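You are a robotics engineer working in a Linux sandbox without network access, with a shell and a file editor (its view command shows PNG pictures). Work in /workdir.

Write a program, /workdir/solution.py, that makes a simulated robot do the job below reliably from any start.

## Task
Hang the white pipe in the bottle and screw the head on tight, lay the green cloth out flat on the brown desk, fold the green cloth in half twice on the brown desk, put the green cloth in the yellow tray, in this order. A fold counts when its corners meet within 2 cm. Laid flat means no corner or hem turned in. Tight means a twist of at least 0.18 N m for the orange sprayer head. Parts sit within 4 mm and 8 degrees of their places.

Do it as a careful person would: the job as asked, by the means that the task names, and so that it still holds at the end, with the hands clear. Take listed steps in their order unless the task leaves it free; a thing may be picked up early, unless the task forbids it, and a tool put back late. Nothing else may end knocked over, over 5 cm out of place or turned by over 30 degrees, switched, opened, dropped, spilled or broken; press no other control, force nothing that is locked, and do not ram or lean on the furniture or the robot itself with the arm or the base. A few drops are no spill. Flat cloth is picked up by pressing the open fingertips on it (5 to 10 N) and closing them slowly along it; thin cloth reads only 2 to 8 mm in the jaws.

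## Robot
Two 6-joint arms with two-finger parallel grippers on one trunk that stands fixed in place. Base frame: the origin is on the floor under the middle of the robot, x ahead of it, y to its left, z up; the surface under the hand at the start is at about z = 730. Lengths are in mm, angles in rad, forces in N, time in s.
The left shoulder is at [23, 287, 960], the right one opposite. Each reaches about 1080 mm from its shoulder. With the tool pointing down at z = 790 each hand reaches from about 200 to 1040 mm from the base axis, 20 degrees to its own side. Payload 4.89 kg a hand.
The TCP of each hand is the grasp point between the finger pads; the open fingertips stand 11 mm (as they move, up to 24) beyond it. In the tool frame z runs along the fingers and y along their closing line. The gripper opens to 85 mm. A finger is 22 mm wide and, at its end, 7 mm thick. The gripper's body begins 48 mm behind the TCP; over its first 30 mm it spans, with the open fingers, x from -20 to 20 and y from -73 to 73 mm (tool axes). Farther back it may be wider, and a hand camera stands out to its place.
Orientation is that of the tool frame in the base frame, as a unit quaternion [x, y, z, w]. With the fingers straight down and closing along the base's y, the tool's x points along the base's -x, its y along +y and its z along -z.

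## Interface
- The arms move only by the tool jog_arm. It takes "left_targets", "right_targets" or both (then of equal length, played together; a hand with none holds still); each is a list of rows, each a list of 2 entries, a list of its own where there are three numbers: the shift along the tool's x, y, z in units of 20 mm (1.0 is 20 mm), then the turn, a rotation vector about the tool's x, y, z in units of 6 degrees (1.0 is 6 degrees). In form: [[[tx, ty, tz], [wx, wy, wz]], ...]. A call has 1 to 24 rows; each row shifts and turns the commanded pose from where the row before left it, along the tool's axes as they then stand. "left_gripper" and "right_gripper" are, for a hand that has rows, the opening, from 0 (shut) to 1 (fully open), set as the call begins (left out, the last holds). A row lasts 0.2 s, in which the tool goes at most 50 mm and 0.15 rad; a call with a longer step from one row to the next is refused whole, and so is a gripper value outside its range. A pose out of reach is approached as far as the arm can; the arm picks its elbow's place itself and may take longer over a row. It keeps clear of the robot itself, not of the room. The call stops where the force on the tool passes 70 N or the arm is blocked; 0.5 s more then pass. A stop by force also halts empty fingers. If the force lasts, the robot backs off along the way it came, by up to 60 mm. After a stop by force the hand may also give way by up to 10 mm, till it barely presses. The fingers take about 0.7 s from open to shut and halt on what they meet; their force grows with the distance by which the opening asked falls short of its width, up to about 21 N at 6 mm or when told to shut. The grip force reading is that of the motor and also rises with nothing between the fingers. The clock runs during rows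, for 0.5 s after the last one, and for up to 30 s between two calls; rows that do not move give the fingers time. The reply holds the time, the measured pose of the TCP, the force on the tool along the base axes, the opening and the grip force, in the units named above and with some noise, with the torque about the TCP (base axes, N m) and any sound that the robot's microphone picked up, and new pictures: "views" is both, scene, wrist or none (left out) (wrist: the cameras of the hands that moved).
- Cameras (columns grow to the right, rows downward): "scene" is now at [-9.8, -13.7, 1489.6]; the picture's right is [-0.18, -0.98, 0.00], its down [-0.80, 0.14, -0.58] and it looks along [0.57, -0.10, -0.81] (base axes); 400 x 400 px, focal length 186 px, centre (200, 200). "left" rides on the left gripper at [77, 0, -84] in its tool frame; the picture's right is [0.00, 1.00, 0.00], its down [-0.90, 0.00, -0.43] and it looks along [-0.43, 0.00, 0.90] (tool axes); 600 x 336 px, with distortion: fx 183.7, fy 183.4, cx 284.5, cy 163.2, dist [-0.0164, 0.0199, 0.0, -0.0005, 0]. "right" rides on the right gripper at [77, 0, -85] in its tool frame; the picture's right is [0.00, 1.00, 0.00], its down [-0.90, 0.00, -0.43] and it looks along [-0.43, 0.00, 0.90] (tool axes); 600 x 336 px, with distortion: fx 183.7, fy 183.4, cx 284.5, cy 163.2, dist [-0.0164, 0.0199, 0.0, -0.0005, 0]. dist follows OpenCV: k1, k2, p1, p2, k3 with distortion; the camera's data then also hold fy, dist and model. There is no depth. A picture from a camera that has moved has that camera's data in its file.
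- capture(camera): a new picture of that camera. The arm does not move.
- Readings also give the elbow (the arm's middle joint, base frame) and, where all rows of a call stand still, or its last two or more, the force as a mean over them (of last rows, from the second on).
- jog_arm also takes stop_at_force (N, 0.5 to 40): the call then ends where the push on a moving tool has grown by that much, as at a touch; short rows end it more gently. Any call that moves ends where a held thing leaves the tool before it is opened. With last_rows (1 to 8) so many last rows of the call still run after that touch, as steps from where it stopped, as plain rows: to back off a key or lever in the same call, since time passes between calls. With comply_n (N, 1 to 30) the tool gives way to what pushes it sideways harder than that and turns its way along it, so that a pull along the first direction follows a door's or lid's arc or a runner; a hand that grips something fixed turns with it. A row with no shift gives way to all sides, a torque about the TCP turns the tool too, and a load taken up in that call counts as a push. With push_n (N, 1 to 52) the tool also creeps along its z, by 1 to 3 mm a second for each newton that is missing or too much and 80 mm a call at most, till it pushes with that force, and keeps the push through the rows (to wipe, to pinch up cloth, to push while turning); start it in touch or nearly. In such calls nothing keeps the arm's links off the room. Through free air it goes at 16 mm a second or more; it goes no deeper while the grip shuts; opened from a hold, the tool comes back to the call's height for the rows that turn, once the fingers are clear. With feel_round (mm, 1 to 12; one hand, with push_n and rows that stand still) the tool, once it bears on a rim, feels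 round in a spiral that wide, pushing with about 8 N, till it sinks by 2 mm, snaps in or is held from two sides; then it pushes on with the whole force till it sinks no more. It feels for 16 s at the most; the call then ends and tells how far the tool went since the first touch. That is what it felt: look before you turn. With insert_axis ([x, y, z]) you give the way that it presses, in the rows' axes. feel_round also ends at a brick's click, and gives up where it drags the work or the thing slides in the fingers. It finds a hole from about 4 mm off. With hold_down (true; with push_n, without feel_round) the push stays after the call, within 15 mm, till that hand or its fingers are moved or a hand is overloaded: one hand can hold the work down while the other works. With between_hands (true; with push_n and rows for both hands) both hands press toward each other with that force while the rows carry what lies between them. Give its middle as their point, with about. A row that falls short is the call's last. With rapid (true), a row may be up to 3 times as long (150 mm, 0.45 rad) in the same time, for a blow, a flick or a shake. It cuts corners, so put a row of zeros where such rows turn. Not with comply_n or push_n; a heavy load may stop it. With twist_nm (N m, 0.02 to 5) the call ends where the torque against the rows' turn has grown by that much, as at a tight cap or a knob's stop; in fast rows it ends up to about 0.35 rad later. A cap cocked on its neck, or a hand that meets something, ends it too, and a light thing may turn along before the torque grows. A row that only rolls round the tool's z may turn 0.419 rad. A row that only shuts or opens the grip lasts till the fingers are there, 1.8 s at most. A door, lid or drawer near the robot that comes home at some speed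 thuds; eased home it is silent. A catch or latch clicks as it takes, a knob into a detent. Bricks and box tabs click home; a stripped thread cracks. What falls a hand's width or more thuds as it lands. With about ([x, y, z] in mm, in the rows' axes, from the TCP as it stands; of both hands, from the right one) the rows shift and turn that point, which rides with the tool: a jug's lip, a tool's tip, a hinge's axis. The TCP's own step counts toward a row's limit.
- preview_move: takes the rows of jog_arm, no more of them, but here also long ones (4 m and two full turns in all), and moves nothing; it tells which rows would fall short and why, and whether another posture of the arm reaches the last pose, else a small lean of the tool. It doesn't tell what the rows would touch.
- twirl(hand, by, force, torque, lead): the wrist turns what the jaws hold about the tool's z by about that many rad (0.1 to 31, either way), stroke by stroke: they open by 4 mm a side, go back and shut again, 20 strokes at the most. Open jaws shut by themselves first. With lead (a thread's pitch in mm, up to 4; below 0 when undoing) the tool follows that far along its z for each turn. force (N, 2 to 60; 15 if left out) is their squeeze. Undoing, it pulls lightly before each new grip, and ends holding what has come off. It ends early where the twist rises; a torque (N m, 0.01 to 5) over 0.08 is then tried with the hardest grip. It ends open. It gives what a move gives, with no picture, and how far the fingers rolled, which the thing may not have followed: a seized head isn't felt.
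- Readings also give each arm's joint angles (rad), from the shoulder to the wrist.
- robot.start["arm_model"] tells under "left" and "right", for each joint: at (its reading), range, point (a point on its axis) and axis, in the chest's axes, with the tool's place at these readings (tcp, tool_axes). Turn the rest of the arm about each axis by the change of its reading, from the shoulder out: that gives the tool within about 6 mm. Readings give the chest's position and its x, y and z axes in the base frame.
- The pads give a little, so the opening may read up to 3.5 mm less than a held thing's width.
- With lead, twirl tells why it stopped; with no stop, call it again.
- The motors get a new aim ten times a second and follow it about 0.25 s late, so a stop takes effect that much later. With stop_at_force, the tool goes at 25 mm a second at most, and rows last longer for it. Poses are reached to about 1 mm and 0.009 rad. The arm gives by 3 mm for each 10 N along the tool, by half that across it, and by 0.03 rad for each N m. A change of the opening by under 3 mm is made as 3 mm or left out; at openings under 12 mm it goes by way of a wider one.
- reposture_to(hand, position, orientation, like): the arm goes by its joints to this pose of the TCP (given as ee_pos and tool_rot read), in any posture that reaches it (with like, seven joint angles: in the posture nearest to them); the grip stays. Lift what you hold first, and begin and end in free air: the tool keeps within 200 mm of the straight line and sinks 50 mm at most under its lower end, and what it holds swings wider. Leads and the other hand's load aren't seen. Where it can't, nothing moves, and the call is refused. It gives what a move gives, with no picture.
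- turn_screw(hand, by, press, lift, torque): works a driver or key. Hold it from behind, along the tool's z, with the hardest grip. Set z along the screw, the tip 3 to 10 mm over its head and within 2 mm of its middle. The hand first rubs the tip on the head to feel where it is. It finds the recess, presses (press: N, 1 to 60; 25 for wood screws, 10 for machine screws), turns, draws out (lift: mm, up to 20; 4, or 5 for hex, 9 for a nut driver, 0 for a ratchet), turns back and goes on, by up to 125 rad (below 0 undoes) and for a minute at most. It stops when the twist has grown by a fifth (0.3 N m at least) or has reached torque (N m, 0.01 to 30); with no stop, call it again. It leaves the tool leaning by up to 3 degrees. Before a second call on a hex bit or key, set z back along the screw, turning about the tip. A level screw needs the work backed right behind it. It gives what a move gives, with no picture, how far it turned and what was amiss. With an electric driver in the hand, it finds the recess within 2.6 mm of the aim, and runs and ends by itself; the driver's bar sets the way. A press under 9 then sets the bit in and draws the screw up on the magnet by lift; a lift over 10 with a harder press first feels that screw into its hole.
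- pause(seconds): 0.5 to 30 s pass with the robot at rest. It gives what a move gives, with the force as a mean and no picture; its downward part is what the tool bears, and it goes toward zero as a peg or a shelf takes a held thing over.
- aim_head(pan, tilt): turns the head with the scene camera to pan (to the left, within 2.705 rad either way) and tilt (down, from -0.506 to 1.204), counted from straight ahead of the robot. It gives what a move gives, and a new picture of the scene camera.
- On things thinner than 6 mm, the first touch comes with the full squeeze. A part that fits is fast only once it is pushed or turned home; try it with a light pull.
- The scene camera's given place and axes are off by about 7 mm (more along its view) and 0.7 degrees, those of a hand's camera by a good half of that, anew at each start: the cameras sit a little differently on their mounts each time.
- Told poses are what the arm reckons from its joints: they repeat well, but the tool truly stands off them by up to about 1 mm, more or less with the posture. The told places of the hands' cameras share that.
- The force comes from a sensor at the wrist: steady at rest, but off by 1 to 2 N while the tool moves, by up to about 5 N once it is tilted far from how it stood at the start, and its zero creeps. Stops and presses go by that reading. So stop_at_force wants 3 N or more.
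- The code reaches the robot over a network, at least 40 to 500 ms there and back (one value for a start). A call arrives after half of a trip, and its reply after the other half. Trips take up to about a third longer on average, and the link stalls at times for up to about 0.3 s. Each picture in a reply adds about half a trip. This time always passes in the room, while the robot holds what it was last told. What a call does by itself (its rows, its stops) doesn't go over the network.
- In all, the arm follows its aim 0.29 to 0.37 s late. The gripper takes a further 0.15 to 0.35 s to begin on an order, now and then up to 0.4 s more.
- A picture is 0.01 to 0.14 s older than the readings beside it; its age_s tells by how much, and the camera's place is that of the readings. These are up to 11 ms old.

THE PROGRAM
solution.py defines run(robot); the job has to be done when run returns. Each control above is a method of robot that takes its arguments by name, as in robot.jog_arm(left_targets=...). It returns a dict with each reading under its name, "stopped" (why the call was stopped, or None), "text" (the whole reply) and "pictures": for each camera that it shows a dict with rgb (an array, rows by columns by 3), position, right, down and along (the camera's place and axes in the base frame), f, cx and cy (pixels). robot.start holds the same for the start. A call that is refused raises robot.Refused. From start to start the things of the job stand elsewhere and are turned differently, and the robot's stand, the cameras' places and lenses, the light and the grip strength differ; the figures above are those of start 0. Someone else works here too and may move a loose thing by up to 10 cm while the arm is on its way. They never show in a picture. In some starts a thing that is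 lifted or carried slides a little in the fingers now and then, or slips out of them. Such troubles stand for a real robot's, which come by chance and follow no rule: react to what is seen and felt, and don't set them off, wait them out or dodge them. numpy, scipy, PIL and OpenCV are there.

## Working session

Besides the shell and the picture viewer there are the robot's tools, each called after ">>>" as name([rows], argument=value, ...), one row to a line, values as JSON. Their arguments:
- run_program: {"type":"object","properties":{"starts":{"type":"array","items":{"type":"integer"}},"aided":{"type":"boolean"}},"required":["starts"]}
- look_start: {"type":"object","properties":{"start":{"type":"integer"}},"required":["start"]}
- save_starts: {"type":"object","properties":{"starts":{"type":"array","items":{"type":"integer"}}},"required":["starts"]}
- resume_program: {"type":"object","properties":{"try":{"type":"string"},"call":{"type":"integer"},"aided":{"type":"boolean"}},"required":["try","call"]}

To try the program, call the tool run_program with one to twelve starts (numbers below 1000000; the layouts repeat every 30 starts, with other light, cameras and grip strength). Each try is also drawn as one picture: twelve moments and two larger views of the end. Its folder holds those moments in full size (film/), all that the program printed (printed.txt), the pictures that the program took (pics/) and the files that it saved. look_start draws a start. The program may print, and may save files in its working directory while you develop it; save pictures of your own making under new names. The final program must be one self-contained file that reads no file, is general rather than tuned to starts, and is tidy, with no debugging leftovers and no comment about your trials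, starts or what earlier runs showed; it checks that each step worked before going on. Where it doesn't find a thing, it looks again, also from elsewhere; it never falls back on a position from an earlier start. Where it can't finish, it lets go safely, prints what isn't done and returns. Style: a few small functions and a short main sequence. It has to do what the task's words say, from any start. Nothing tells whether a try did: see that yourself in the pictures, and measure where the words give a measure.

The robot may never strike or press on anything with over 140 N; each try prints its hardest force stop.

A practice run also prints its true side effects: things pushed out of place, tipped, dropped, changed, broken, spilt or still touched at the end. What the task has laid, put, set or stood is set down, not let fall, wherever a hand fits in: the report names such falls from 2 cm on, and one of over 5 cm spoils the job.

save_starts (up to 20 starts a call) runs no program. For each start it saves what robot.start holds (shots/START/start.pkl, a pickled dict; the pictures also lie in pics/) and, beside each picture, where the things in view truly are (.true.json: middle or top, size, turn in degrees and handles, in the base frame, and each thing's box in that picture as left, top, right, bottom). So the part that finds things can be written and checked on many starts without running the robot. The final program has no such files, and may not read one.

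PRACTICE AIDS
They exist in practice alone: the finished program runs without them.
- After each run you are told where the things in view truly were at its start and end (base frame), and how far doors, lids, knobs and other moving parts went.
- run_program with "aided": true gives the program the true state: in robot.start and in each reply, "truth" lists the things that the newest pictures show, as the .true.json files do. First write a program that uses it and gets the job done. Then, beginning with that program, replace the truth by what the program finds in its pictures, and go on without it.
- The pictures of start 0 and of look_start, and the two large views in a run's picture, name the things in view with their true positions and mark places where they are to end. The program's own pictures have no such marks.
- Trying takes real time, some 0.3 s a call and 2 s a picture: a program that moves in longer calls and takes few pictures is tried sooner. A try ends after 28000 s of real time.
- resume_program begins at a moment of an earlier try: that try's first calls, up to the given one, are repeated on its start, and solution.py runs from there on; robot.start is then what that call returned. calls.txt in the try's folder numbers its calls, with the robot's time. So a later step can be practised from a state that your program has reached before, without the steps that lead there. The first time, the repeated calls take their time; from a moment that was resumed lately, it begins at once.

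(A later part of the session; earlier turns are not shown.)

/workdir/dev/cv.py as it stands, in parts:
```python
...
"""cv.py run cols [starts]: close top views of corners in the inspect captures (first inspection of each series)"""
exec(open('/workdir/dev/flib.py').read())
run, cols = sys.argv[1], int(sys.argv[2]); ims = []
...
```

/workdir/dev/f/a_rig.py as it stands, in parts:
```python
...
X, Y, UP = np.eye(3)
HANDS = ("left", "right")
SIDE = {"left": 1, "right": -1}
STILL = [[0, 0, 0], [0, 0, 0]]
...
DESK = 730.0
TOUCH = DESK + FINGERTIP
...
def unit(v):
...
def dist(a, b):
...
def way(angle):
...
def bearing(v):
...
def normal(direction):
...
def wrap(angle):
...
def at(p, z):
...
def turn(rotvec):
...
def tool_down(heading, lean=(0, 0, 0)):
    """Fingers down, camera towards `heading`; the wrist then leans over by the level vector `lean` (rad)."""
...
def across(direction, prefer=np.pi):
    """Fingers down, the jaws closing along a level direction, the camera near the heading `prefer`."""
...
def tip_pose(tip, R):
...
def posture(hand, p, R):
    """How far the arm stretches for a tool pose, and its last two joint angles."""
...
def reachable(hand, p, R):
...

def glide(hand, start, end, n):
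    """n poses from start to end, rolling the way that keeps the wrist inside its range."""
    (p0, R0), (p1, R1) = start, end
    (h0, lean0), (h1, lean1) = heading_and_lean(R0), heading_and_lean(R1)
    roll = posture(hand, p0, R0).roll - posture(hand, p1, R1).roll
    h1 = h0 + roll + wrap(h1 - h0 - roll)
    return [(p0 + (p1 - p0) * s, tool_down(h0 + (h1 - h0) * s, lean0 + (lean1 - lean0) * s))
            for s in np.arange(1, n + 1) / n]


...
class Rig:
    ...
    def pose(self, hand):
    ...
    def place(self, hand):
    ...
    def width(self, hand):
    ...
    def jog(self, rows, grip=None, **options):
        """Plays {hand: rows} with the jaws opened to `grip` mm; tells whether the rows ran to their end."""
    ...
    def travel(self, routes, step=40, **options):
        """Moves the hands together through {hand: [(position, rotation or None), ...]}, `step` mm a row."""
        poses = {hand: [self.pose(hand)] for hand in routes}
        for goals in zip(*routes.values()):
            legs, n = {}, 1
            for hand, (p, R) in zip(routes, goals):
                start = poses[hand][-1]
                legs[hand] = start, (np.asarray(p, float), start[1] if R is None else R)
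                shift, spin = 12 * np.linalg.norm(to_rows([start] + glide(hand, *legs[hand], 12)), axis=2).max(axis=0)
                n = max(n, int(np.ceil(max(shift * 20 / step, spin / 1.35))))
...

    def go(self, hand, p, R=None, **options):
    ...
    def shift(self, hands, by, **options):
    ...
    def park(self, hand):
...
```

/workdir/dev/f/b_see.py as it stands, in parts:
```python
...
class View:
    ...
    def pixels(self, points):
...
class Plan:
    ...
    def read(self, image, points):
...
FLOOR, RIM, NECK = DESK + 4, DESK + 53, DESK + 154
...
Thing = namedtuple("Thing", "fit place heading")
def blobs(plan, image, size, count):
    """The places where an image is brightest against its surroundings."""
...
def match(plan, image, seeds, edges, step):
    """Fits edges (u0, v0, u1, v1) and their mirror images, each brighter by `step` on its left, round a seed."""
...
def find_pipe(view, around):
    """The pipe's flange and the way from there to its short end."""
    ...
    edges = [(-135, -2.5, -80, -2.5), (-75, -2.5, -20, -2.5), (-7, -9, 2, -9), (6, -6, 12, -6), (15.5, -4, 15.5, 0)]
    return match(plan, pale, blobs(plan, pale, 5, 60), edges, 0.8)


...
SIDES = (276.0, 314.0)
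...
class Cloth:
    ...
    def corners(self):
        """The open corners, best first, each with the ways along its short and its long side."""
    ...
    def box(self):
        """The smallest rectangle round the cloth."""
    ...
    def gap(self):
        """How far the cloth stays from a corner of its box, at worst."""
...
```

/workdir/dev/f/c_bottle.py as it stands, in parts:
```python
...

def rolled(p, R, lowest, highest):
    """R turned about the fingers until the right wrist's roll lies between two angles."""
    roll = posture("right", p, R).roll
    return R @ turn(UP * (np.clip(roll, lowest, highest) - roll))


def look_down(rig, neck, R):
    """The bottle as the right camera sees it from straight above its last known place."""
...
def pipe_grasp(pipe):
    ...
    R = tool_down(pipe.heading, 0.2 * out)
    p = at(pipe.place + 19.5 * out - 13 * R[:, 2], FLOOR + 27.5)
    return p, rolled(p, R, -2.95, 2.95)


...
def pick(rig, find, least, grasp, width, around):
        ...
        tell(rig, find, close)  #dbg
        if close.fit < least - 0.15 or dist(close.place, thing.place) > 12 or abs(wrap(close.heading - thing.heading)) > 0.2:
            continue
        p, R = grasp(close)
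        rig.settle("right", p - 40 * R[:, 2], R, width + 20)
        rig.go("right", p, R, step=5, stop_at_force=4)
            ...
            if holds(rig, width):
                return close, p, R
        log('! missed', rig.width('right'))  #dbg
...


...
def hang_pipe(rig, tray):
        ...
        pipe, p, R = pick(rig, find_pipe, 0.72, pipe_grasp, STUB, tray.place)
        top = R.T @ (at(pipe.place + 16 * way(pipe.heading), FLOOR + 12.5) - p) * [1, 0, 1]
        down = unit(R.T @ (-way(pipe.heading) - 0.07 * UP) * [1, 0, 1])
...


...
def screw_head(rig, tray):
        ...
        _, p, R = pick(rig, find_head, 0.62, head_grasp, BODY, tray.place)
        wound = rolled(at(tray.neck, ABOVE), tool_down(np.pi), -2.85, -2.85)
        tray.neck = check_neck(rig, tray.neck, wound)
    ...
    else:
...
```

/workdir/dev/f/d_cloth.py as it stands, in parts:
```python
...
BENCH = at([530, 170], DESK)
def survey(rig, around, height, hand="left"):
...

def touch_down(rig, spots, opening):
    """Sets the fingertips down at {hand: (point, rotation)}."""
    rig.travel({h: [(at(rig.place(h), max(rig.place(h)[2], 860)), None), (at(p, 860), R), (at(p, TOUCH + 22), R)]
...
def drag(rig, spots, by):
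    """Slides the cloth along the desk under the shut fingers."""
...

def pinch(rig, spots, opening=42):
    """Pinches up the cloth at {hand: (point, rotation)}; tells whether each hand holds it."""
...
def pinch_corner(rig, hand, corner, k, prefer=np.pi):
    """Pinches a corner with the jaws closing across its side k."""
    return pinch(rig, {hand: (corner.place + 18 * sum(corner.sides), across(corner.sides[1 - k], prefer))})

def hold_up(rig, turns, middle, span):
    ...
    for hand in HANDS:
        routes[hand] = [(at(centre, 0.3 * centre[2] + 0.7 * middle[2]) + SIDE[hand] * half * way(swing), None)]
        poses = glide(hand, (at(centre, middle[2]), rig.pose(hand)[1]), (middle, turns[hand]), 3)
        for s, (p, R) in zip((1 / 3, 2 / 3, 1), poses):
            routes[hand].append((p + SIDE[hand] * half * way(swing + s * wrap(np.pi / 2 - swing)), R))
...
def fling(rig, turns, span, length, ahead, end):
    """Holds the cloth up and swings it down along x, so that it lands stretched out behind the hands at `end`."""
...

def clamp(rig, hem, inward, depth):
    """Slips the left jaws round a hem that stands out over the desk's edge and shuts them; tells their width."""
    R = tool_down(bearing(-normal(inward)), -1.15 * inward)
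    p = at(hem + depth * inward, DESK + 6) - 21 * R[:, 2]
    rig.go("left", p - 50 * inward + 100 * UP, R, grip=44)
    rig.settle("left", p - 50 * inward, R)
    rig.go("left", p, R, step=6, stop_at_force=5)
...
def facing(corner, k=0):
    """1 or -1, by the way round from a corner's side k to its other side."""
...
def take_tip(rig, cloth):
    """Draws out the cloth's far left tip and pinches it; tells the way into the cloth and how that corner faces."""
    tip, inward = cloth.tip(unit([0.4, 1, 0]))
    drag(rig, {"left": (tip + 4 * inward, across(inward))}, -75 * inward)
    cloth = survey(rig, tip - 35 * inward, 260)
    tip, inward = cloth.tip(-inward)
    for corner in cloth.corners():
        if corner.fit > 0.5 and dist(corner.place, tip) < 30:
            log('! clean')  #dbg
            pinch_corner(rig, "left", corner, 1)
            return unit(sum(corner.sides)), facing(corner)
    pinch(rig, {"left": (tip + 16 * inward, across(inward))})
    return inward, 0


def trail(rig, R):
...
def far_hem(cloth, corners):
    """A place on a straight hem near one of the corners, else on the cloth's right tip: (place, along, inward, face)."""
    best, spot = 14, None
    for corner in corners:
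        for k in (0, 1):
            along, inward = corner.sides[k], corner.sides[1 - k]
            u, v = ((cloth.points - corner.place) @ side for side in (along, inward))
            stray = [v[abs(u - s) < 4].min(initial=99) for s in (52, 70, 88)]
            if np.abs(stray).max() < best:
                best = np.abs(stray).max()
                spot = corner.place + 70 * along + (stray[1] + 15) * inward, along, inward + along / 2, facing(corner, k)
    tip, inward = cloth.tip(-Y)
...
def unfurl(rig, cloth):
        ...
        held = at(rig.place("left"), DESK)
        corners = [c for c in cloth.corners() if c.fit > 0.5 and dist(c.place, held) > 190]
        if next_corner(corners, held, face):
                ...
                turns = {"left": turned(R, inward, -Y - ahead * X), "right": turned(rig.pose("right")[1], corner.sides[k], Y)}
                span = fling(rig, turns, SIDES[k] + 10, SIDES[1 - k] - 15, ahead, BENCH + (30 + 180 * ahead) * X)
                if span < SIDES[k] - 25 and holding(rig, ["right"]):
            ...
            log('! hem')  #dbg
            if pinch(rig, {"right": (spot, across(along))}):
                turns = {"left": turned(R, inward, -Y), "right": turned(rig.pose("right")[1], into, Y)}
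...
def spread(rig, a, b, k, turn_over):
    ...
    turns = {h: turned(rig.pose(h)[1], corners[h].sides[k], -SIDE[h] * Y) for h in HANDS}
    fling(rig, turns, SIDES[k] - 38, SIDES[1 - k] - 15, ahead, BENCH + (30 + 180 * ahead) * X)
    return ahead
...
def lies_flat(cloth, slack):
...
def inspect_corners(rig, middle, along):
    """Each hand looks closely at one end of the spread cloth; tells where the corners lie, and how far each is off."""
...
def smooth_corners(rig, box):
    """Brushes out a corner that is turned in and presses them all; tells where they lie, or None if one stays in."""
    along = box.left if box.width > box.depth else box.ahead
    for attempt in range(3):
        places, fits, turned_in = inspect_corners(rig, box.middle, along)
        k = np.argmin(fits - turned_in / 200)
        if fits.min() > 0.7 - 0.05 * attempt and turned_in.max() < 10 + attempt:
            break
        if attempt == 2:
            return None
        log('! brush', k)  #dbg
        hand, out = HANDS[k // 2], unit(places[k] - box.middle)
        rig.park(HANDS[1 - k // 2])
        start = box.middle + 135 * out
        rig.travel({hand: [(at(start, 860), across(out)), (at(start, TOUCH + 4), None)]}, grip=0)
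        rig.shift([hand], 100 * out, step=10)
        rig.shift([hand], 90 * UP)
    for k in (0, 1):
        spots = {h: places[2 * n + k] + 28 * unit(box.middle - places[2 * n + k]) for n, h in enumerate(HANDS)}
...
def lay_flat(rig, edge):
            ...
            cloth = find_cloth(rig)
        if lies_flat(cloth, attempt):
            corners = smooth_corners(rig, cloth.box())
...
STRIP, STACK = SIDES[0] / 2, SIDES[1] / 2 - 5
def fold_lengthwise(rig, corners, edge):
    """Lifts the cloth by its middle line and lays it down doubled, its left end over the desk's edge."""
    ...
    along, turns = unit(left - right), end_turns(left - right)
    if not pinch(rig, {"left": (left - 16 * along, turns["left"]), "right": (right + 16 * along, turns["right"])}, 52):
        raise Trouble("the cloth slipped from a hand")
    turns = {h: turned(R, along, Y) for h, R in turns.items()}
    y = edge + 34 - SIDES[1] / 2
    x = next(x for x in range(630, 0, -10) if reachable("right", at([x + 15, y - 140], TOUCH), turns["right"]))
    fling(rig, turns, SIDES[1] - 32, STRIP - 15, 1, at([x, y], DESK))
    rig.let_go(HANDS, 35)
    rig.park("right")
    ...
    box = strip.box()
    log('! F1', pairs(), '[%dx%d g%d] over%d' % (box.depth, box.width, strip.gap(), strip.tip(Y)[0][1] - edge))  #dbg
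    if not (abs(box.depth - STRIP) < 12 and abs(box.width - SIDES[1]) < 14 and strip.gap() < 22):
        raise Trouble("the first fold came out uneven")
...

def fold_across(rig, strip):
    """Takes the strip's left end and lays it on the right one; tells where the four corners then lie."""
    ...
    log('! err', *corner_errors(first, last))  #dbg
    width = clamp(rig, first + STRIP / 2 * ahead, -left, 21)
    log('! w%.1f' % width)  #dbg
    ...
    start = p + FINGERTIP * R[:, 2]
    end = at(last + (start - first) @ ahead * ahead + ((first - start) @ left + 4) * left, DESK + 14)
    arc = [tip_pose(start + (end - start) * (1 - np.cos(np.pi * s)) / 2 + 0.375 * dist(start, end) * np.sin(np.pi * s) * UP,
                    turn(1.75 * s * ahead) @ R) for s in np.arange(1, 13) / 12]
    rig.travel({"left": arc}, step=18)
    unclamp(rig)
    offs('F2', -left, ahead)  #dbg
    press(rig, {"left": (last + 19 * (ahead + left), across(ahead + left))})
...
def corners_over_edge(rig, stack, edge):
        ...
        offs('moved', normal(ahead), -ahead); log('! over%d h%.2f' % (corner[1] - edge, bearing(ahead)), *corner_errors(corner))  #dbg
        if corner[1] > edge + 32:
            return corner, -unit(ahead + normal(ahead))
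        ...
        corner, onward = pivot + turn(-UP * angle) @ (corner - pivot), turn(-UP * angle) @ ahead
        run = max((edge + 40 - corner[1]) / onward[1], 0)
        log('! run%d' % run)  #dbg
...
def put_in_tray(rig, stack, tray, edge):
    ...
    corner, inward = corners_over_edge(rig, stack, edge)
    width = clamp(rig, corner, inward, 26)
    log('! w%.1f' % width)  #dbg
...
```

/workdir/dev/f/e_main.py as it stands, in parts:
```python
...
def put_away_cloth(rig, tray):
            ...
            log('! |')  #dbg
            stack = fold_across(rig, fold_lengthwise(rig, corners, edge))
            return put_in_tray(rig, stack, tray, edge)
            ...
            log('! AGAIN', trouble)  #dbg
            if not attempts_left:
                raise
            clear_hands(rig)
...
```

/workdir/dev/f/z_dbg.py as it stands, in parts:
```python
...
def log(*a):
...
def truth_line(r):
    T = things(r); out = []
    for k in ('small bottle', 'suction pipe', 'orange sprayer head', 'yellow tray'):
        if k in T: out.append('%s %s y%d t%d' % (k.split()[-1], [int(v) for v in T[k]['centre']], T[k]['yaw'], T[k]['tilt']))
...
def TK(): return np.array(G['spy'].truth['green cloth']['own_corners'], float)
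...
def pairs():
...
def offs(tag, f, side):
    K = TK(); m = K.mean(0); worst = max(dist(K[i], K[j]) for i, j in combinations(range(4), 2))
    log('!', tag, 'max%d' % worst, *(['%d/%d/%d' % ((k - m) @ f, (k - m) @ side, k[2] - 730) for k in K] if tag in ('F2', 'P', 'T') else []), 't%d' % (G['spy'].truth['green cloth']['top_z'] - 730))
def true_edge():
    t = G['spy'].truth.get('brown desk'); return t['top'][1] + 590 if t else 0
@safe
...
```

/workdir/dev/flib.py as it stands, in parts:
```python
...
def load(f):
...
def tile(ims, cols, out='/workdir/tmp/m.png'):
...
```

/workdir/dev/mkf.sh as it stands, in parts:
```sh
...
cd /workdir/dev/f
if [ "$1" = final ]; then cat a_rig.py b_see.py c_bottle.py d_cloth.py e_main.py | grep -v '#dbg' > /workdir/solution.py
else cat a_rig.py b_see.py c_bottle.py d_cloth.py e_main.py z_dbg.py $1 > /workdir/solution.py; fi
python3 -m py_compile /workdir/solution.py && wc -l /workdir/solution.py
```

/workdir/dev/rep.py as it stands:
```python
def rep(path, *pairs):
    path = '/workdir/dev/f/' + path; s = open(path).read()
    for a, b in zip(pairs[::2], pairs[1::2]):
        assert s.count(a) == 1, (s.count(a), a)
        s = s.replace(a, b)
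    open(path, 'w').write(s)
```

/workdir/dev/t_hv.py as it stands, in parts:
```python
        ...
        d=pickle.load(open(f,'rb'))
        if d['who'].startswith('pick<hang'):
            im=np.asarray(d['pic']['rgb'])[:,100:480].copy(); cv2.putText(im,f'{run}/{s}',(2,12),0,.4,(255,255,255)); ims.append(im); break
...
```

```bash
cd /workdir/runs; p(){ grep -A0 -E "^#($2) " 049_start$1/log.txt | cut -c1-620; echo; }; p 213 '216|217|218|219'; p 216 '186|187|188'; p 220 '164|165|166'; p 221 '170|171|172|173'; p 212 '307|308|309'; p 215 '366|369|374|379'
```

```text
#216 t444 hold_up<fling<spread  l [630.4, 281.4, 1083.8] F[1, 1, 0] Tz0.01 w2.9 g9 r [631.3, 60.1, 1084.6] F[0, 1, -1] Tz0.02 w2.4 g18
--
#217 t446 hold_up<fling<spread {'stop_at_force': 3} l [630.6, 289.2, 1083.6] F[0, 1, 0] Tz0.02 w2.9 g9 r [629.9, 50.5, 1083.5] F[0, 1, 0] Tz0.00 w2.4 g19
--
#218 t448 fling<spread<lay_flat {'rapid': 1} l [775.1, 289.0, 1083.7] F[0, 1, 0] Tz0.02 w2.9 g10 r [760.7, 49.3, 1082.2] F[0, 0, 0] Tz0.00 w2.4 g18 right hand out of reach, approached as far as the arm can: row 1 (row 1: joint 3 at its end (1 is at the shoulder); short by 14.0 mm and 0.0 rad)
--
#219 t453 fling<spread<lay_flat  l [502.3, 289.1, 857.9] F[0, 1, 0] Tz0.02 w2.9 g9 r [498.2, 51.0, 857.9] F[0, 0, -1] Tz0.02 w2.4 g19

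#186 t406 pinch<pinch_corner<spread {'right_gripper': 0.0} r [575.5, 308.1, 758.1] F[0, 0, -1] Tz0.00 w2.5 g41
--
#187 t409 hold_up<fling<spread  l [385.5, 309.9, 986.6] F[1, -1, 0] Tz-0.01 w2.8 g5 r [569.8, 307.4, 966.6] F[1, 2, -1] Tz0.01 w2.5 g40 right hand out of reach, approached as far as the arm can: row 10 (row 10: joint 3 at its end (1 is at the shoulder); short by 20.0 mm and 0.0 rad)
--
#188 t415 hold_up<fling<spread {'stop_at_force': 3} l [411.8, 305.2, 1010.6] F[0, 0, 0] Tz-0.02 w2.8 g5 r [550.0, 244.0, 995.8] F[0, 1, -1] Tz0.00 w2.5 g41

#164 capture right survey<unfurl<lay_flat
--
#165 t380 touch_down<pinch<pinch_corner {'right_gripper': 0.49} r [573.8, 237.8, 892.5] F[0, 0, 1] Tz0.02 w42.0 g0 right hand out of reach, approached as far as the arm can: row 6 (row 6: the arm would meet the other arm; short by 5.0 mm and 0.0 rad)
#166 t381 touch_down<pinch<pinch_corner {'stop_at_force': 4} r [574.0, 237.8, 891.6] F[0, 0, 1] Tz0.01 w42.0 g0 right hand out of reach, approached as far as the arm can: row 2 (row 2: the arm would meet the other arm; short by 4.0 mm and 0.0 rad)

#170 t374 hold_up<fling<unfurl {'stop_at_force': 3} l [629.9, 297.1, 1084.0] F[0, -1, 0] Tz-0.05 w11.6 g25 r [629.5, 43.6, 1084.2] F[-1, 1, 0] Tz-0.04 w2.3 g24 stopped in row 9 (left hand): the force on the tool changed by as much as was asked; the commanded pose now lies on the row's line, as far along as the tool got
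--
#171 t375 hold_up<fling<unfurl  l [630.1, 294.2, 1083.9] F[0, 0, 0] Tz-0.05 w11.6 g25 r [630.8, 45.9, 1084.1] F[0, -1, 0] Tz-0.04 w2.3 g25
--
#172 t378 fling<unfurl<lay_flat {'rapid': 1} l [775.1, 294.9, 1083.0] F[0, 0, 0] Tz-0.05 w11.6 g24 r [761.7, 45.2, 1083.0] F[-1, 0, 0] Tz-0.06 w2.3 g25 right hand out of reach, approached as far as the arm can: row 1 (row 1: joint 3 at its end (1 is at the shoulder); short by 13.0 mm and 0.0 rad)
--
#173 t384 fling<unfurl<lay_flat  l [499.9, 293.6, 859.0] F[1, 0, 0] Tz-0.02 w11.6 g25 r [498.7, 46.1, 857.2] F[0, 0, 0] Tz-0.05 w2.3 g25

#307 t661 touch_down<press<smooth_corners {'stop_at_force': 4} l [397.5, 296.2, 755.8] F[0, 0, 0] Tz0.03 w0.0 g18 stopped in row 8 (left hand): the force on the tool changed by as much as was asked; the commanded pose now lies on the row's line, as far along as the tool got
--
#308 t663 touch_down<press<smooth_corners {'stop_at_force': 4} r [413.3, 30.5, 755.7] F[1, 0, 2] Tz0.02 w0.0 g19 stopped in row 8 (right hand): the force on the tool changed by as much as was asked; the commanded pose now lies on the row's line, as far along as the tool got
--
#309 t664 press<smooth_corners<lay_flat {'push_n': 8} l [398.8, 295.8, 756.2] F[0, 1, 0] Tz0.01 w0.0 g17 r [413.2, 30.7, 755.5] F[0, 0, 3] Tz0.00 w0.0 g18 stopped in row 2 (left hand): the force on the tool passed its limit at 70 N (the readings are from after the stop); the commanded pose is now the measured one

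#366 t904 trail<unfurl<lay_flat  l [508.0, 436.6, 797.8] F[0, 0, 1] Tz-0.07 w2.9 g29 left hand out of reach, approached as far as the arm can: row 8 (row 8: joint 6 at its end (1 is at the shoulder); short by 1.0 mm and 0.07 rad)
--
#369 t912 touch_down<pinch<unfurl {'right_gripper': 0.49} r [564.1, 342.7, 862.9] F[1, -1, 1] Tz-0.11 w42.0 g0 right hand out of reach, approached as far as the arm can: row 12 (row 12: joint 3 at its end (1 is at the shoulder); short by 6.0 mm and 0.035 rad)
--
#374 t921 let_go<unfurl<lay_flat  r [562.9, 341.5, 871.0] F[0, 0, 0] Tz-0.11 w50.4 g0 right hand out of reach, approached as far as the arm can: row 1 (row 1: the arm would meet the other arm; short by 8.0 mm and 0.0 rad)
--
#379 t930 trail<unfurl<lay_flat  l [457.5, 380.1, 908.1] F[2, 4, 11] Tz0.40 w2.9 g28 stopped in row 5 (right hand): the force on the tool passed its limit at 84 N (the readings are from after the stop) (hand on the other arm); the commanded pose is now the measured one
```

```bash
cd /workdir/dev; grep -h -o "passed its limit at [0-9]* N[^;]*" /workdir/runs/049*/log.txt | sort | uniq -c; python3 s.py 049 b | cut -c1-700; cat > /tmp/t5.py <<'E'
exec(open('/workdir/dev/flib.py').read())
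ims=[]
for s in (211,214,217,210):
    n=0
    for f in sorted(glob.glob(f'/workdir/runs/049_start{s}/c*.pkl'), key=lambda f: int(f.split('/c')[-1][:-4])):
        d=pickle.load(open(f,'rb'))
        if not d['who'].startswith('pick<hang'): continue
        n+=1
        if n>2: break
        v,p,R,T,d=load(f); im=np.asarray(d['pic']['rgb']).copy()
        t=T['suction pipe']; c=np.array(t['centre'],float)
        th=find_pipe(v,c)
        for q in (th.place, th.place-135*way(th.heading), th.place+16*way(th.heading)):
            u=v.pixels(at(q,FLOOR+10)); cv2.circle(im,(int(u[0]),int(u[1])),2,(255,0,0),-1)
        cv2.putText(im,'%d %s %.2f'%(s,f[-8:-4],th.fit),(120,12),0,.45,(255,255,255)); ims.append(im[:,110:460])
tile(ims,4)
E
python3 /tmp/t5.py
```

```text
      5 passed its limit at 70 N (the readings are from after the stop)
      1 passed its limit at 84 N (the readings are from after the stop) (hand on the other arm)
210: t93/0 b74/1 b98/1 rim 13.90 [-6.0, 58.0] t92/1 b97/2 b95/1 p94/2 p96/5 b98/2 b100/1 b99/2 pd28/1.6 pd28/-0.2 seat 24.48 True b100/2 b83/1 h95/1 h67/2 b99/2 touch 50.80 T 0.29 T 0.24 T 0.44 top 46.70 t39/13 t69/4 t280
211: t92/1 b86/1 rim 13.90 [-85.0, 45.0] t91/1 b100/2 b100/2 p61/2 p55/1 p39/180 p100/3 p42/29 p100/4 p36/29 p85/1 p52/5 p67/2 p56/1 p32/100 p100/3 p44/28 p100/4 p40/29 p85/1 p47/26 TROUBLE could not get at the pipe#83 t92/2 rim 13.90 [87.0, -43.0] t92/1 END max200 t71 t226
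212: t96/2 b67/47 b90/2 rim 14.10 [65.0, -37.0] t93/1 b94/2 b100/2 p100/1 p90/5 b99/1 pd26/0.2 seat 13.28 True b100/2 b100/2 h68/1 h100/2 b100/3 touch 56.30 felt 50.30 False T 0.09 T 0.21 T 0.25 T 0.24 T 0.40 top 46.60 t95/2 t261
213: t87/2 b92/1 rim 14.40 [-93.0, 60.0] t87/3 b100/2 b100/1 p100/1 p97/4 b99/1 pd24/-2.1 pd26/1.6 pd25/-1.1 seat 13.57 True b100/2 b100/1 h86/1 h100/2 b100/1 touch 50.50 T 0.22 T 0.24 T 0.33 top 47.30 t85/2 t251
214: t90/2 b88/1 rim 14 [-156.0, -136.0] t86/3 b100/2 b93/1 p100/3 p100/7 missed 22.40#34 p81/4 p100/8 p47/91 p100/1 p100/8 missed 22.40#56 p100/5 p100/8 p98/1 p100/8 missed 22.40#75 p100/3 p100/8 missed 22.40#87 p83/4 p100/8 p43/88 p100/1 p100/8 missed 22.40#109 p100/6 p100/7 p99/2 p100/7 missed 22.40#128 TROUBLE could not get at the pipe#129 t84/3 rim 14 [153.0, 136.0] t90/2 END max211 t79 t275
215: t90/1 b87/1 rim 13.90 [-176.0, -6.0] t89/1 b94/4 b98/1 p100/0 p99/3 b95/1 pd26/-2.1 pd25/-0.7 seat 13.77 True b100/3 b98/2 h30/21 h76/1 h100/1 b100/3 touch 62.70 felt 53.80 True T 0.16 T 0.31 top 46.20 t-21/25 t-14/33 t85/2 t303
216: t95/2 b84/2 rim 13.90 [64.0, 2.0] t96/3 b99/1 b97/1 p100/1 p99/4 b99/0 pd29/0.2 seat 15.68 True b100/1 b93/2 h70/1 h100/1 b100/1 touch 51.10 T 0.26 T 0.17 T 0.22 T 0.47 top 46.90 t14/19 t15/20 t93/2 t260
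217: t91/1 b91/2 rim 14.10 [-216.0, 107.0] t90/1 b98/1 b95/1 p78/3 p100/12 p100/2 p99/1 missed 30.80#42 p37/96 p100/3 p98/1 missed 31.20#56 p100/0 p99/1 b98/2 pd29/2.1 pd30/-3.4 pd30/0.7 seat 15.94 True b100/1 b88/2 h99/1 h100/1 b98/3 touch 51.20 T 0.25 T 0.29 T 0.45 top 46.40 t91/0 t321
218: t96/1 b63/1 b57/131 b98/1 rim 13.90 [-129.0, 77.0] t95/1 b100/2 b100/1 p64/4 p100/0 p98/2 b99/2 pd28/-6.2 pd28/3.0 pd24/-1.1 seat 15.68 True b100/2 b100/1 h100/1 h100/1 b99/1 touch 59.40 felt 53 True T 0.21 T 0.26 T 0.32 top 46.60 t88/2 t278
219: t97/1 b94/2 rim 13.90 [-140.0, 117.0] t99/1 b97/4 b99/2 p100/1 p95/3 b100/1 pd27/0.2 seat 17.18 True b100/3 b96/2 h69/2 h100/2 b100/4 touch 52.60 T 0.26 T 0.14 T 0.45 top 47.20 t98/1 t246
220: t92/3 b91/1 rim 14 [23.0, 113.0] t94/2 b99/1 b100/1 p100/3 p98/5 b100/1 pd28/1.6 pd28/-0.7 seat 13.09 True b100/2 b100/1 h70/2 h100/2 b100/1 touch 50.60 T 0.17 T 0.29 T 0.27 T 0.38 top 46.40 t93/2 t281
221: t93/3 b93/0 rim 13.90 [-108.0, 19.0] t88/3 b99/1 b100/2 p55/89 p100/3 p95/4 b99/2 pd29/1.6 pd29/0.2 seat 14.59 True b100/2 b100/2 h100/2 h100/2 b99/2 touch 51 T 0.34 top 47.40 t90/5 t268
```

View /workdir/tmp/m.png

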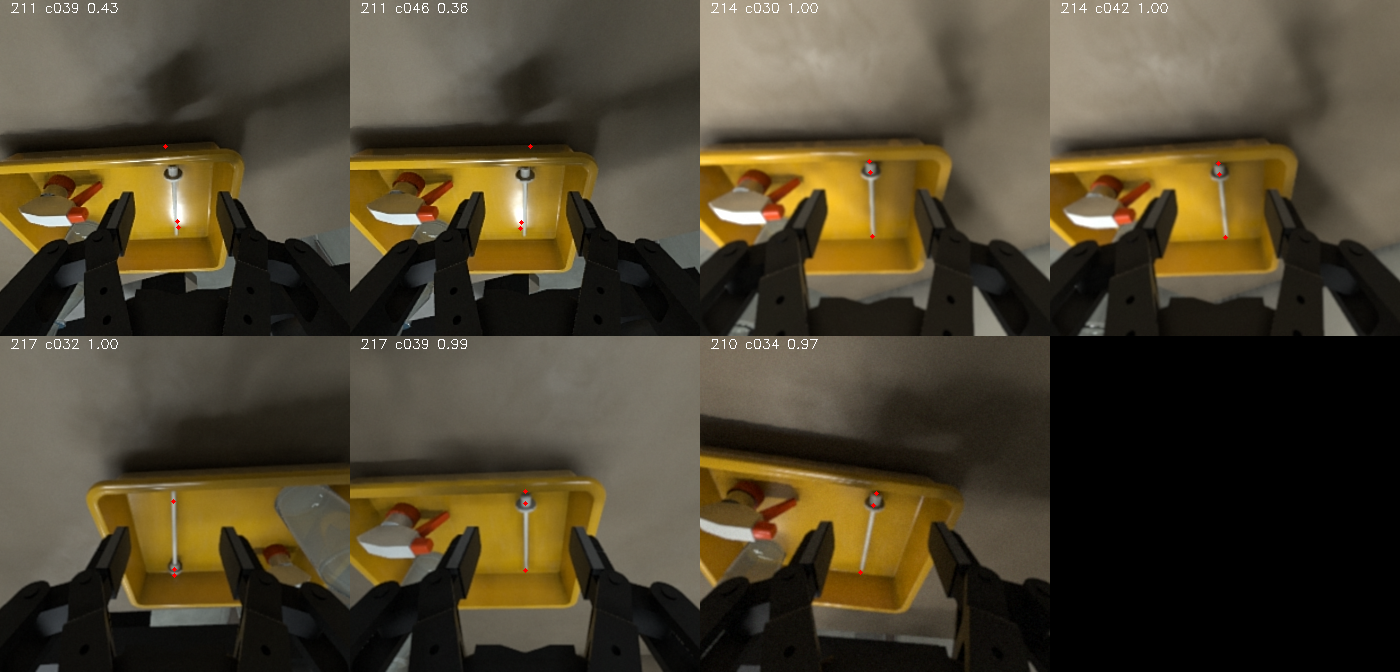

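```bash
cd /workdir/dev; cat > /tmp/t6.py <<'E'
exec(open('/workdir/dev/flib.py').read())
for r in sorted(glob.glob('/workdir/runs/049_start*')):
    s=r.split('start')[1]; out=[]
    for f in sorted(glob.glob(r+'/c*.pkl'), key=lambda f: int(f.split('/c')[-1][:-4])):
        d=pickle.load(open(f,'rb'))
        if not (d['who'].startswith('pick<hang') or d['who'].startswith('sightings<pick<hang')): continue
        v,p,R,T,d=load(f)
        if 'suction pipe' not in T: continue
        c=np.array(T['suction pipe']['centre'],float)
        th=find_pipe(v,c)
        if th.fit<0.72: continue
        e=th.place-(at(c,DESK)+62.5*way(th.heading)); o=way(th.heading); cam=v.eye-th.place
        out.append('%s%d:%.1f/%.1f(%d,%d)'%('H' if d['who'].startswith('pick') else 'o',th.fit*100,e@o,e@normal(o),cam@o,cam@normal(o)))
    print(s,*out[:12])
E
time python3 /tmp/t6.py; grep -E -A2 "^#(3[5-9]|4[0-3]) " /workdir/runs/049_start217/log.txt | cut -c1-300 | tail -22
```

```text
210 o94:2.0/0.6(-99,54) H96:-4.7/-1.0(126,12)
211 o100:3.0/-0.7(-102,194) o100:4.1/-0.6(-166,-36) o85:-0.2/-0.8(13,141) o100:2.6/-0.7(-101,193) o100:3.7/-0.7(-166,-35) o85:0.3/-1.0(12,142)
212 o100:1.0/-0.7(-78,98) H90:-5.2/-1.6(138,-2)
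213 o100:0.6/-0.3(-91,92) H97:-4.0/-0.3(137,-10)
214 o100:2.7/0.0(-89,91) H100:-7.1/0.5(137,-7) o81:4.2/-0.3(-115,220) H100:-7.7/-0.2(138,-15) o100:-0.4/-0.6(64,112) H100:-8.1/-0.4(135,-9) o100:4.8/-0.7(-186,132) H100:-8.1/-0.3(140,-10) o99:-1.2/-1.1(31,-5) H100:-8.0/-0.2(134,-4) o100:2.5/-0.3(-91,92) H100:-7.9/-0.0(138,-6)
215 o100:0.3/-0.4(-48,92) H100:-3.0/1.4(123,-7)
216 o100:1.1/0.9(-56,101) H99:-3.5/-0.0(141,-5)
217 o75:-3.3/0.5(-96,-68) H100:12.5/0.5(-260,2) o100:-1.7/0.1(93,5) H99:-0.9/-0.6(127,0) o100:3.3/-0.2(-98,-67) H97:-0.9/0.2(132,1) o100:-0.2/0.3(58,123) H100:-1.0/0.2(129,-5)
218 o100:0.0/0.0(92,4) H97:-2.2/0.3(133,1)
219 o100:0.6/1.2(-74,95) H95:-2.7/0.4(129,-5)
220 o100:2.8/2.0(-86,94) H97:-5.1/1.9(141,-2)
221 o100:3.1/-0.1(-44,-99) H96:-4.5/-0.4(138,2)
#35 t70 fly<sightings<pick  r [396.6, -204.3, 992.3] F[0, 1, 0] Tz0.03 w84.7 g0
#36 capture right sightings<pick<hang_pipe
! p100/2
#37 t73 fly<pick<hang_pipe {'right_gripper': 0.71} r [393.3, -201.0, 840.2] F[0, 1, 1] Tz-0.02 w60.0 g0
#38 t74 fly<pick<hang_pipe  r [394.1, -202.2, 839.7] F[-1, 1, 0] Tz-0.01 w60.0 g0
#39 capture right pick<hang_pipe
! p99/1
#40 t76 settle<pick<hang_pipe {'right_gripper': 0.36} r [400.3, -202.6, 800.8] F[-1, 1, 0] Tz-0.02 w30.8 g0
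#41 t78 settle<pick<hang_pipe  r [400.5, -202.5, 800.9] F[0, 0, 0] Tz-0.01 w30.8 g0
#42 t80 pick<hang_pipe {'stop_at_force': 4} r [407.9, -202.8, 768.0] F[0, 0, -1] Tz-0.01 w30.8 g0 stopped in row 9 (right hand): the force on the tool changed by as much as was asked; the commanded pose now lies on the row's line, as far along as the tool got
      = bottle [539, -355, 809] y-92 t0 pipe [491, -209, 741] y-92 t86 head [440, -337, 764] y-92 t0 tray [487, -274, 756] y-92 t0
! missed 30.80
#43 t81 grip<pick<hang_pipe {'right_gripper': 0.36} r [407.7, -202.9, 768.0] F[-1, 1, 0] Tz-0.03 w30.8 g0
#44 t83 fly<sightings<pick  r [406.5, -203.0, 983.5] F[-1, 1, -1] Tz-0.03 w30.8 g0
#45 t86 fly<sightings<pick {'right_gripper': 1.0} r [596.9, -320.0, 993.2] F[0, 0, 1] Tz0.01 w85.1 g0
real	0m55.882s
user	0m51.756s
sys	0m2.411s
```

```bash
cd /workdir/dev; cat > /tmp/ed.py <<'E'
exec(open('/workdir/dev/rep.py').read())
rep('b_see.py',
'''    return match(plan, pale, blobs(plan, pale, 5, 60), edges, 0.8)
''','''    fit, place, heading = match(plan, pale, blobs(plan, pale, 5, 60), edges, 0.8)
    parallax = 8 * (view.eye - place) @ way(heading) / (view.eye[2] - plan.origin[2])
    return Thing(fit, place + parallax * way(heading), heading)
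''')
rep('a_rig.py',
'''def glide(hand''','''def rolled(hand, p, R, lowest=-2.97, highest=2.97):
    """R turned about the fingers until the wrist's roll lies between two angles."""
    roll = posture(hand, p, R).roll
    return R @ turn(UP * (np.clip(roll, lowest, highest) - roll))


def glide(hand''',
'''                legs[hand] = start, (np.asarray(p, float), start[1] if R is None else R)
''','''                legs[hand] = start, (np.asarray(p, float), rolled(hand, p, start[1] if R is None else R))
''')
rep('c_bottle.py',
'''def rolled(p, R, lowest, highest):
    """R turned about the fingers until the right wrist's roll lies between two angles."""
    roll = posture("right", p, R).roll
    return R @ turn(UP * (np.clip(roll, lowest, highest) - roll))


''','',
'19.5 * out','15.6 * out',
'return p, rolled(p, R, -2.95, 2.95)','return p, rolled("right", p, R, -2.95, 2.95)',
'pipe.place + 16 * way(pipe.heading), FLOOR + 12.5','pipe.place + 12 * way(pipe.heading), FLOOR + 12.5',
'wound = rolled(at(','wound = rolled("right", at(',
'''        if close.fit < least - 0.15 or dist(close.place, thing.place) > 12 or abs(wrap(close.heading - thing.heading)) > 0.2:
            continue
        p, R = grasp(close)
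''','''        unmoved = dist(close.place, thing.place) < 9 and abs(wrap(close.heading - thing.heading)) < 0.2
        if not (unmoved if close.fit > least - 0.1 else thing.fit > 0.9):
            continue
''',
'return close, p, R','return thing, p, R')
rep('d_cloth.py',
'def pinch(rig, spots, opening=42):','def pinch(rig, spots):',
'''    touch_down(rig, spots, opening)
    rig.jog({h: [STILL] * 5''','''    touch_down(rig, spots, 50)
    rig.jog({h: [STILL] * 5''',
'''    return pinch(rig, {hand: (corner.place + 18 * sum(corner.sides), across(corner.sides[1 - k], prefer))})''',
'''    along, inward = corner.sides[k], corner.sides[1 - k]
    return pinch(rig, {hand: (corner.place + 16 * along + 20 * inward, across(inward, prefer))})''',
'''        routes[hand] = [(at(centre, 0.3 * centre[2] + 0.7 * middle[2]) + SIDE[hand] * half * way(swing), None)]
        poses = glide(hand, (at(centre, middle[2]), rig.pose(hand)[1]), (middle, turns[hand]), 3)
''','''        raised = centre + (middle - centre) * [0, 0.4, 0.7]
        routes[hand] = [(raised + SIDE[hand] * half * way(swing), None)]
        poses = glide(hand, (at(raised, middle[2]), rig.pose(hand)[1]), (middle, turns[hand]), 3)
''',
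'''def clamp(rig, hem, inward, depth):
    """Slips the left jaws round a hem that stands out over the desk's edge and shuts them; tells their width."""
    R = tool_down(bearing(-normal(inward)), -1.15 * inward)
    p = at(hem + depth * inward, DESK + 6) - 21 * R[:, 2]
    rig.go("left", p - 50 * inward + 100 * UP, R, grip=44)
''','''def clamp(rig, hem, inward, edge):
    """Slips the left jaws round a hem that stands out over the desk's edge and shuts them; tells their width."""
    tip = hem + inward * (edge + 2 + 8 * abs(inward[0]) - hem[1]) / inward[1]
    p, R = tip_pose(at(tip, DESK + 5), tool_down(bearing(-normal(inward)), -1.25 * inward))
    rig.go("left", p - 50 * inward + 100 * UP, R, grip=54)
''',
'''    tip, inward = cloth.tip(unit([0.4, 1, 0]))
    drag(rig, {"left": (tip + 4 * inward, across(inward))}, -75 * inward)
    cloth = survey(rig, tip - 35 * inward, 260)
    tip, inward = cloth.tip(-inward)
    for corner in cloth.corners():
        if corner.fit > 0.5 and dist(corner.place, tip) < 30:
            log('! clean')  #dbg
            pinch_corner(rig, "left", corner, 1)
            return unit(sum(corner.sides)), facing(corner)
''','''    tip, inward = cloth.tip(unit([0.4, 1, 0]))
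    for depth, reach in (6, 75), (13, 60), (13, 0):
        if reach:
            drag(rig, {"left": (tip + depth * inward, across(inward))}, -reach * inward)
        cloth = survey(rig, tip - reach / 2 * inward, 260)
        tip, inward = cloth.tip(-inward)
        for corner in cloth.corners():
            if corner.fit > 0.55 and dist(corner.place, tip) < 30:
                log('! clean')  #dbg
                pinch_corner(rig, "left", corner, 1)
                return unit(sum(corner.sides)), facing(corner)
        log('! unclean')  #dbg
'''.replace('''    for depth, reach in (6, 75), (13, 60), (13, 0):
        if reach:
            drag(''','''    for depth, reach in (6, 75), (13, 60):
        drag('''),
'''            if np.abs(stray).max() < best:
                best = np.abs(stray).max()
''','''            if np.abs(stray).max() + 5 * k < best:
                best = np.abs(stray).max() + 5 * k
                log('! hk%d/%d' % (k, best - 5 * k))  #dbg
''',
'best, spot = 14, None','best, spot = 17, None',
'''dist(c.place, held) > 190]''','''dist(c.place, held) > 210]''',
'''SIDES[k] + 10, SIDES[1 - k] - 15, ahead, BENCH + (30 + 180 * ahead) * X)''','''SIDES[k] + 10, SIDES[1 - k] - 15, ahead, BENCH + (20 + 190 * ahead) * X)''',
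'''SIDES[k] - 38, SIDES[1 - k] - 15, ahead, BENCH + (30 + 180 * ahead) * X)''','''SIDES[k] - 34, SIDES[1 - k] - 15, ahead, BENCH + (20 + 190 * ahead) * X)''',
'''            if pinch(rig, {"right": (spot, across(along))}):''','''            if dist(spot, held) > 210 and pinch(rig, {"right": (spot, across(along))}):''',
'''    """Brushes out a corner that is turned in and presses them all; tells where they lie, or None if one stays in."""
    along = box.left if box.width > box.depth else box.ahead
    for attempt in range(3):
        places, fits, turned_in = inspect_corners(rig, box.middle, along)
        k = np.argmin(fits - turned_in / 200)
        if fits.min() > 0.7 - 0.05 * attempt and turned_in.max() < 10 + attempt:
            break
        if attempt == 2:
            return None
        log('! brush', k)  #dbg
        hand, out = HANDS[k // 2], unit(places[k] - box.middle)
        rig.park(HANDS[1 - k // 2])
        start = box.middle + 135 * out
        rig.travel({hand: [(at(start, 860), across(out)), (at(start, TOUCH + 4), None)]}, grip=0)
        rig.shift([hand], 100 * out, step=10)
        rig.shift([hand], 90 * UP)
''','''    """Presses the corners down; tells where they lie, or None if one is turned in."""
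    along = box.left if box.width > box.depth else box.ahead
    places, fits, turned_in = inspect_corners(rig, box.middle, along)
    if fits.min() < 0.45:
        return None
''',
'if lies_flat(cloth, attempt):','if lies_flat(cloth, 2 * attempt):',
'''"right": (right + 16 * along, turns["right"])}, 52):''','''"right": (right + 16 * along, turns["right"])}):''',
'''    y = edge + 34 - SIDES[1] / 2
    x = next(x for x in range(630, 0, -10) if reachable("right", at([x + 15, y - 140], TOUCH), turns["right"]))
    fling(rig, turns, SIDES[1] - 32, STRIP - 15, 1, at([x, y], DESK))
''','''    y = edge + 23 - SIDES[1] / 2
    x = next(x for x in range(620, 0, -10) if reachable("right", at([x, y - 143], TOUCH), turns["right"]))
    fling(rig, turns, SIDES[1] - 32, STRIP - 15, 1, at([x, min(y - 45, 340)], DESK))
    log('! F0', pairs())  #dbg
    rig.shift(HANDS, (edge + 5 - rig.place("left")[1]) * Y, step=10)
''',
'''over%d' % (box.depth, box.width, strip.gap(), strip.tip(Y)[0][1] - edge))  #dbg''','''over%d' % (box.depth, box.width, strip.gap(), strip.tip(Y)[0][1] - edge), droop(edge))  #dbg''',
'abs(box.width - SIDES[1]) < 14 and strip.gap() < 22','abs(box.width - SIDES[1]) < 22 and strip.gap() < 24',
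'def fold_across(rig, strip):','def fold_across(rig, strip, edge):',
'''    width = clamp(rig, first + STRIP / 2 * ahead, -left, 21)''','''    width = clamp(rig, first + STRIP / 2 * ahead, -left, edge)''',
'''    end = at(last + (start - first) @ ahead * ahead + ((first - start) @ left + 4) * left, DESK + 14)
''','''    end = at(start + (SIDES[1] + 4 - 2 * (start - last) @ left) * left, DESK + 14)
    log('! bite%d' % (SIDES[1] - (start - last) @ left))  #dbg
''',
'turn(1.75 * s * ahead)','turn(1.9 * s * ahead)',
'''    rig.travel({"left": arc}, step=18)
''','''    rig.travel({"left": arc}, step=18)
    offs('arc', -left, ahead)  #dbg
''',
'if corner[1] > edge + 32:','if corner[1] > edge + 23:',
'(edge + 40 - corner[1])','(edge + 31 - corner[1])',
'width = clamp(rig, corner, inward, 26)','width = clamp(rig, corner, inward, edge)')
rep('e_main.py',
'fold_lengthwise(rig, corners, edge))','fold_lengthwise(rig, corners, edge), edge)',
'''            if not attempts_left:
''','''            attempts_left = ONCE  #dbg
            if not attempts_left:
''')
rep('z_dbg.py','+ 590 if','+ 600 if',
"def true_edge():","""ONCE = 0
@safe
def droop(edge):
    K = TK(); return ' '.join('%d/%d' % (k[1] - edge, k[2] - 730) for k in K if k[1] > edge - 60)
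def true_edge():""",
"if tag in ('F2', 'P', 'T')","if tag in ('arc', 'F2', 'P', 'T')")
E
python3 /tmp/ed.py && sed -n '/^def take_tip/,/^def trail/p' f/d_cloth.py; ./mkf.sh; cat mock.py | head -70
```

```text
def take_tip(rig, cloth):
    """Draws out the cloth's far left tip and pinches it; tells the way into the cloth and how that corner faces."""
    tip, inward = cloth.tip(unit([0.4, 1, 0]))
    for depth, reach in (6, 75), (13, 60):
        drag(rig, {"left": (tip + depth * inward, across(inward))}, -reach * inward)
        cloth = survey(rig, tip - reach / 2 * inward, 260)
        tip, inward = cloth.tip(-inward)
        for corner in cloth.corners():
            if corner.fit > 0.55 and dist(corner.place, tip) < 30:
                log('! clean')  #dbg
                pinch_corner(rig, "left", corner, 1)
                return unit(sum(corner.sides)), facing(corner)
        log('! unclean')  #dbg
    pinch(rig, {"left": (tip + 16 * inward, across(inward))})
    return inward, 0


def trail(rig, R):
1414 /workdir/solution.py
exec(open('/workdir/dev/flib.py').read())
EDGE = 560
class Fake:
    """kinematic robot with a drawn plaid cloth"""
    Refused = ValueError
    def __init__(s):
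        s.start = pickle.load(open('/workdir/shots/0/start.pkl', 'rb')); s.now = dict(s.start); s.cloth = (at([540, 170], 730), 0.05, 276, 314); s.held = 2.4
    def jog_arm(s, **kw):
        s.now = dict(s.now, stopped=None)
        for h in HANDS:
            rows = kw.get(h + '_targets')
            if not rows: continue
            assert len(rows) <= 24
            p, R = np.array(s.now[h + '_ee_pos'], float), Rot.from_quat(s.now[h + '_tool_rot']).as_matrix()
            for t, w in rows:
                k = 3 if kw.get('rapid') else 1
                assert np.linalg.norm(t) * 20 <= 50 * k and np.radians(np.linalg.norm(w) * 6) <= (0.419 if not any(w[:2]) else .15 * k), (t, w)
                p = p + R @ t * 20; R = R @ turn(np.radians(w) * 6)
                if p[2] < 755 and R[2, 2] < -.99 and kw.get('stop_at_force'): p[2] = 755; s.now['stopped'] = 'touch'; break
                if not reachable(h, p, R): print('   unreachable', h, p, np.array(posture(h, p, R)), sys._getframe(3).f_code.co_name)
            s.now[h + '_ee_pos'], s.now[h + '_tool_rot'] = p, Rot.from_matrix(R).as_quat()
            if h + '_gripper' in kw:
                assert 0 <= kw[h + '_gripper'] <= 1; s.now[h + '_width'] = max(kw[h + '_gripper'] * 85, s.held)
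        return s.now
    def capture(s, camera):
        p, R = np.array(s.now[camera + '_ee_pos']), Rot.from_quat(s.now[camera + '_tool_rot']).as_matrix()
        ax = np.array([[0, 1, 0], [-.903, 0, -.43], [-.43, 0, .903]]) @ R.T; eye = p + R @ CAMERA_AT
        v, u = np.indices((336, 600)); rays = np.stack([(u - 284.5) / 183.7, (v - 163) / 183.7, 0 * u + 1], -1) @ ax
        P = eye + rays * ((732 - eye[2]) / rays[..., 2:]); im = np.zeros((336, 600, 3)) + [150, 115, 80]; im[P[..., 1] > EDGE] = 150
        m, a, d, w = s.cloth; x, y = d / 2 - abs((P - m) @ way(a)), w / 2 - abs((P - m) @ normal(way(a)))
        if d > w: x, y = y, x
        g = 0.7 * np.cos(2 * np.pi * (x - 15.5) / 16.3) * (x > 6) - np.cos(2 * np.pi * (y - 1.5) / 13.5); inside = (x > 0) & (y > 0)
        im[inside] = np.stack([75 - 15 * g, 100 + 0 * g, 60 - 12 * g], -1)[inside]
        return {'pictures': {camera: dict(rgb=(im + np.random.randn(336, 600, 3)).astype(np.uint8), position=eye, right=ax[0], down=ax[1], along=ax[2], f=183.7, cx=284.5, cy=163)}}
r = Fake(); rig = Rig(r); rig.camera_shift = {h: np.zeros(3) for h in HANDS}; r.truth = {}; G['spy'] = r
rig.park('left'); print('edge', desk_edge(rig))
cl = find_cloth(rig); print(cl.box(), open_side(cl))
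print(unfurl(rig, cl)); rig.let_go(HANDS)
for d, w in ((314, 276), (276, 314)):
    r.cloth = (at([540, 170], 730), 0.05, d, w)
    corners = lay_flat(rig, EDGE); print(corners)
    r.cloth = (at([530, EDGE + 34 - 157], 730), 0.0, 138, 314)
    strip = fold_lengthwise(rig, corners, EDGE)
r.cloth = (at([530, EDGE + 34 - 314 + 62], 730), 0.0, 138, 124)
stack = fold_across(rig, strip)
_sh = shove
def shove(rig, middle, ahead, pivot, angle, run):
    _sh(rig, middle, ahead, pivot, angle, run); Q = turn(-UP * angle); print('shove', middle, ahead, angle, run, rig.place('left'))
    r.cloth = (pivot + Q @ (r.cloth[0] - pivot) + run * Q @ ahead, r.cloth[1] - angle, 138, 124)
class T:
    place = at([500, -60], 730)
    def look(s): pass
    def slide(s, g): pass
t = T()
for yaw in np.arange(0, 6.28, .2):
    t.heading = yaw; t.neck = t.place + turn(UP * yaw) @ [79, 56, 0]; ps = landing(t); print('%.1f' % yaw, [int(posture('left', *q).stretch) for q in ps], np.array([posture('left', *q).roll for q in ps]))
put_in_tray(rig, stack, t, EDGE); clear_hands(rig)
```

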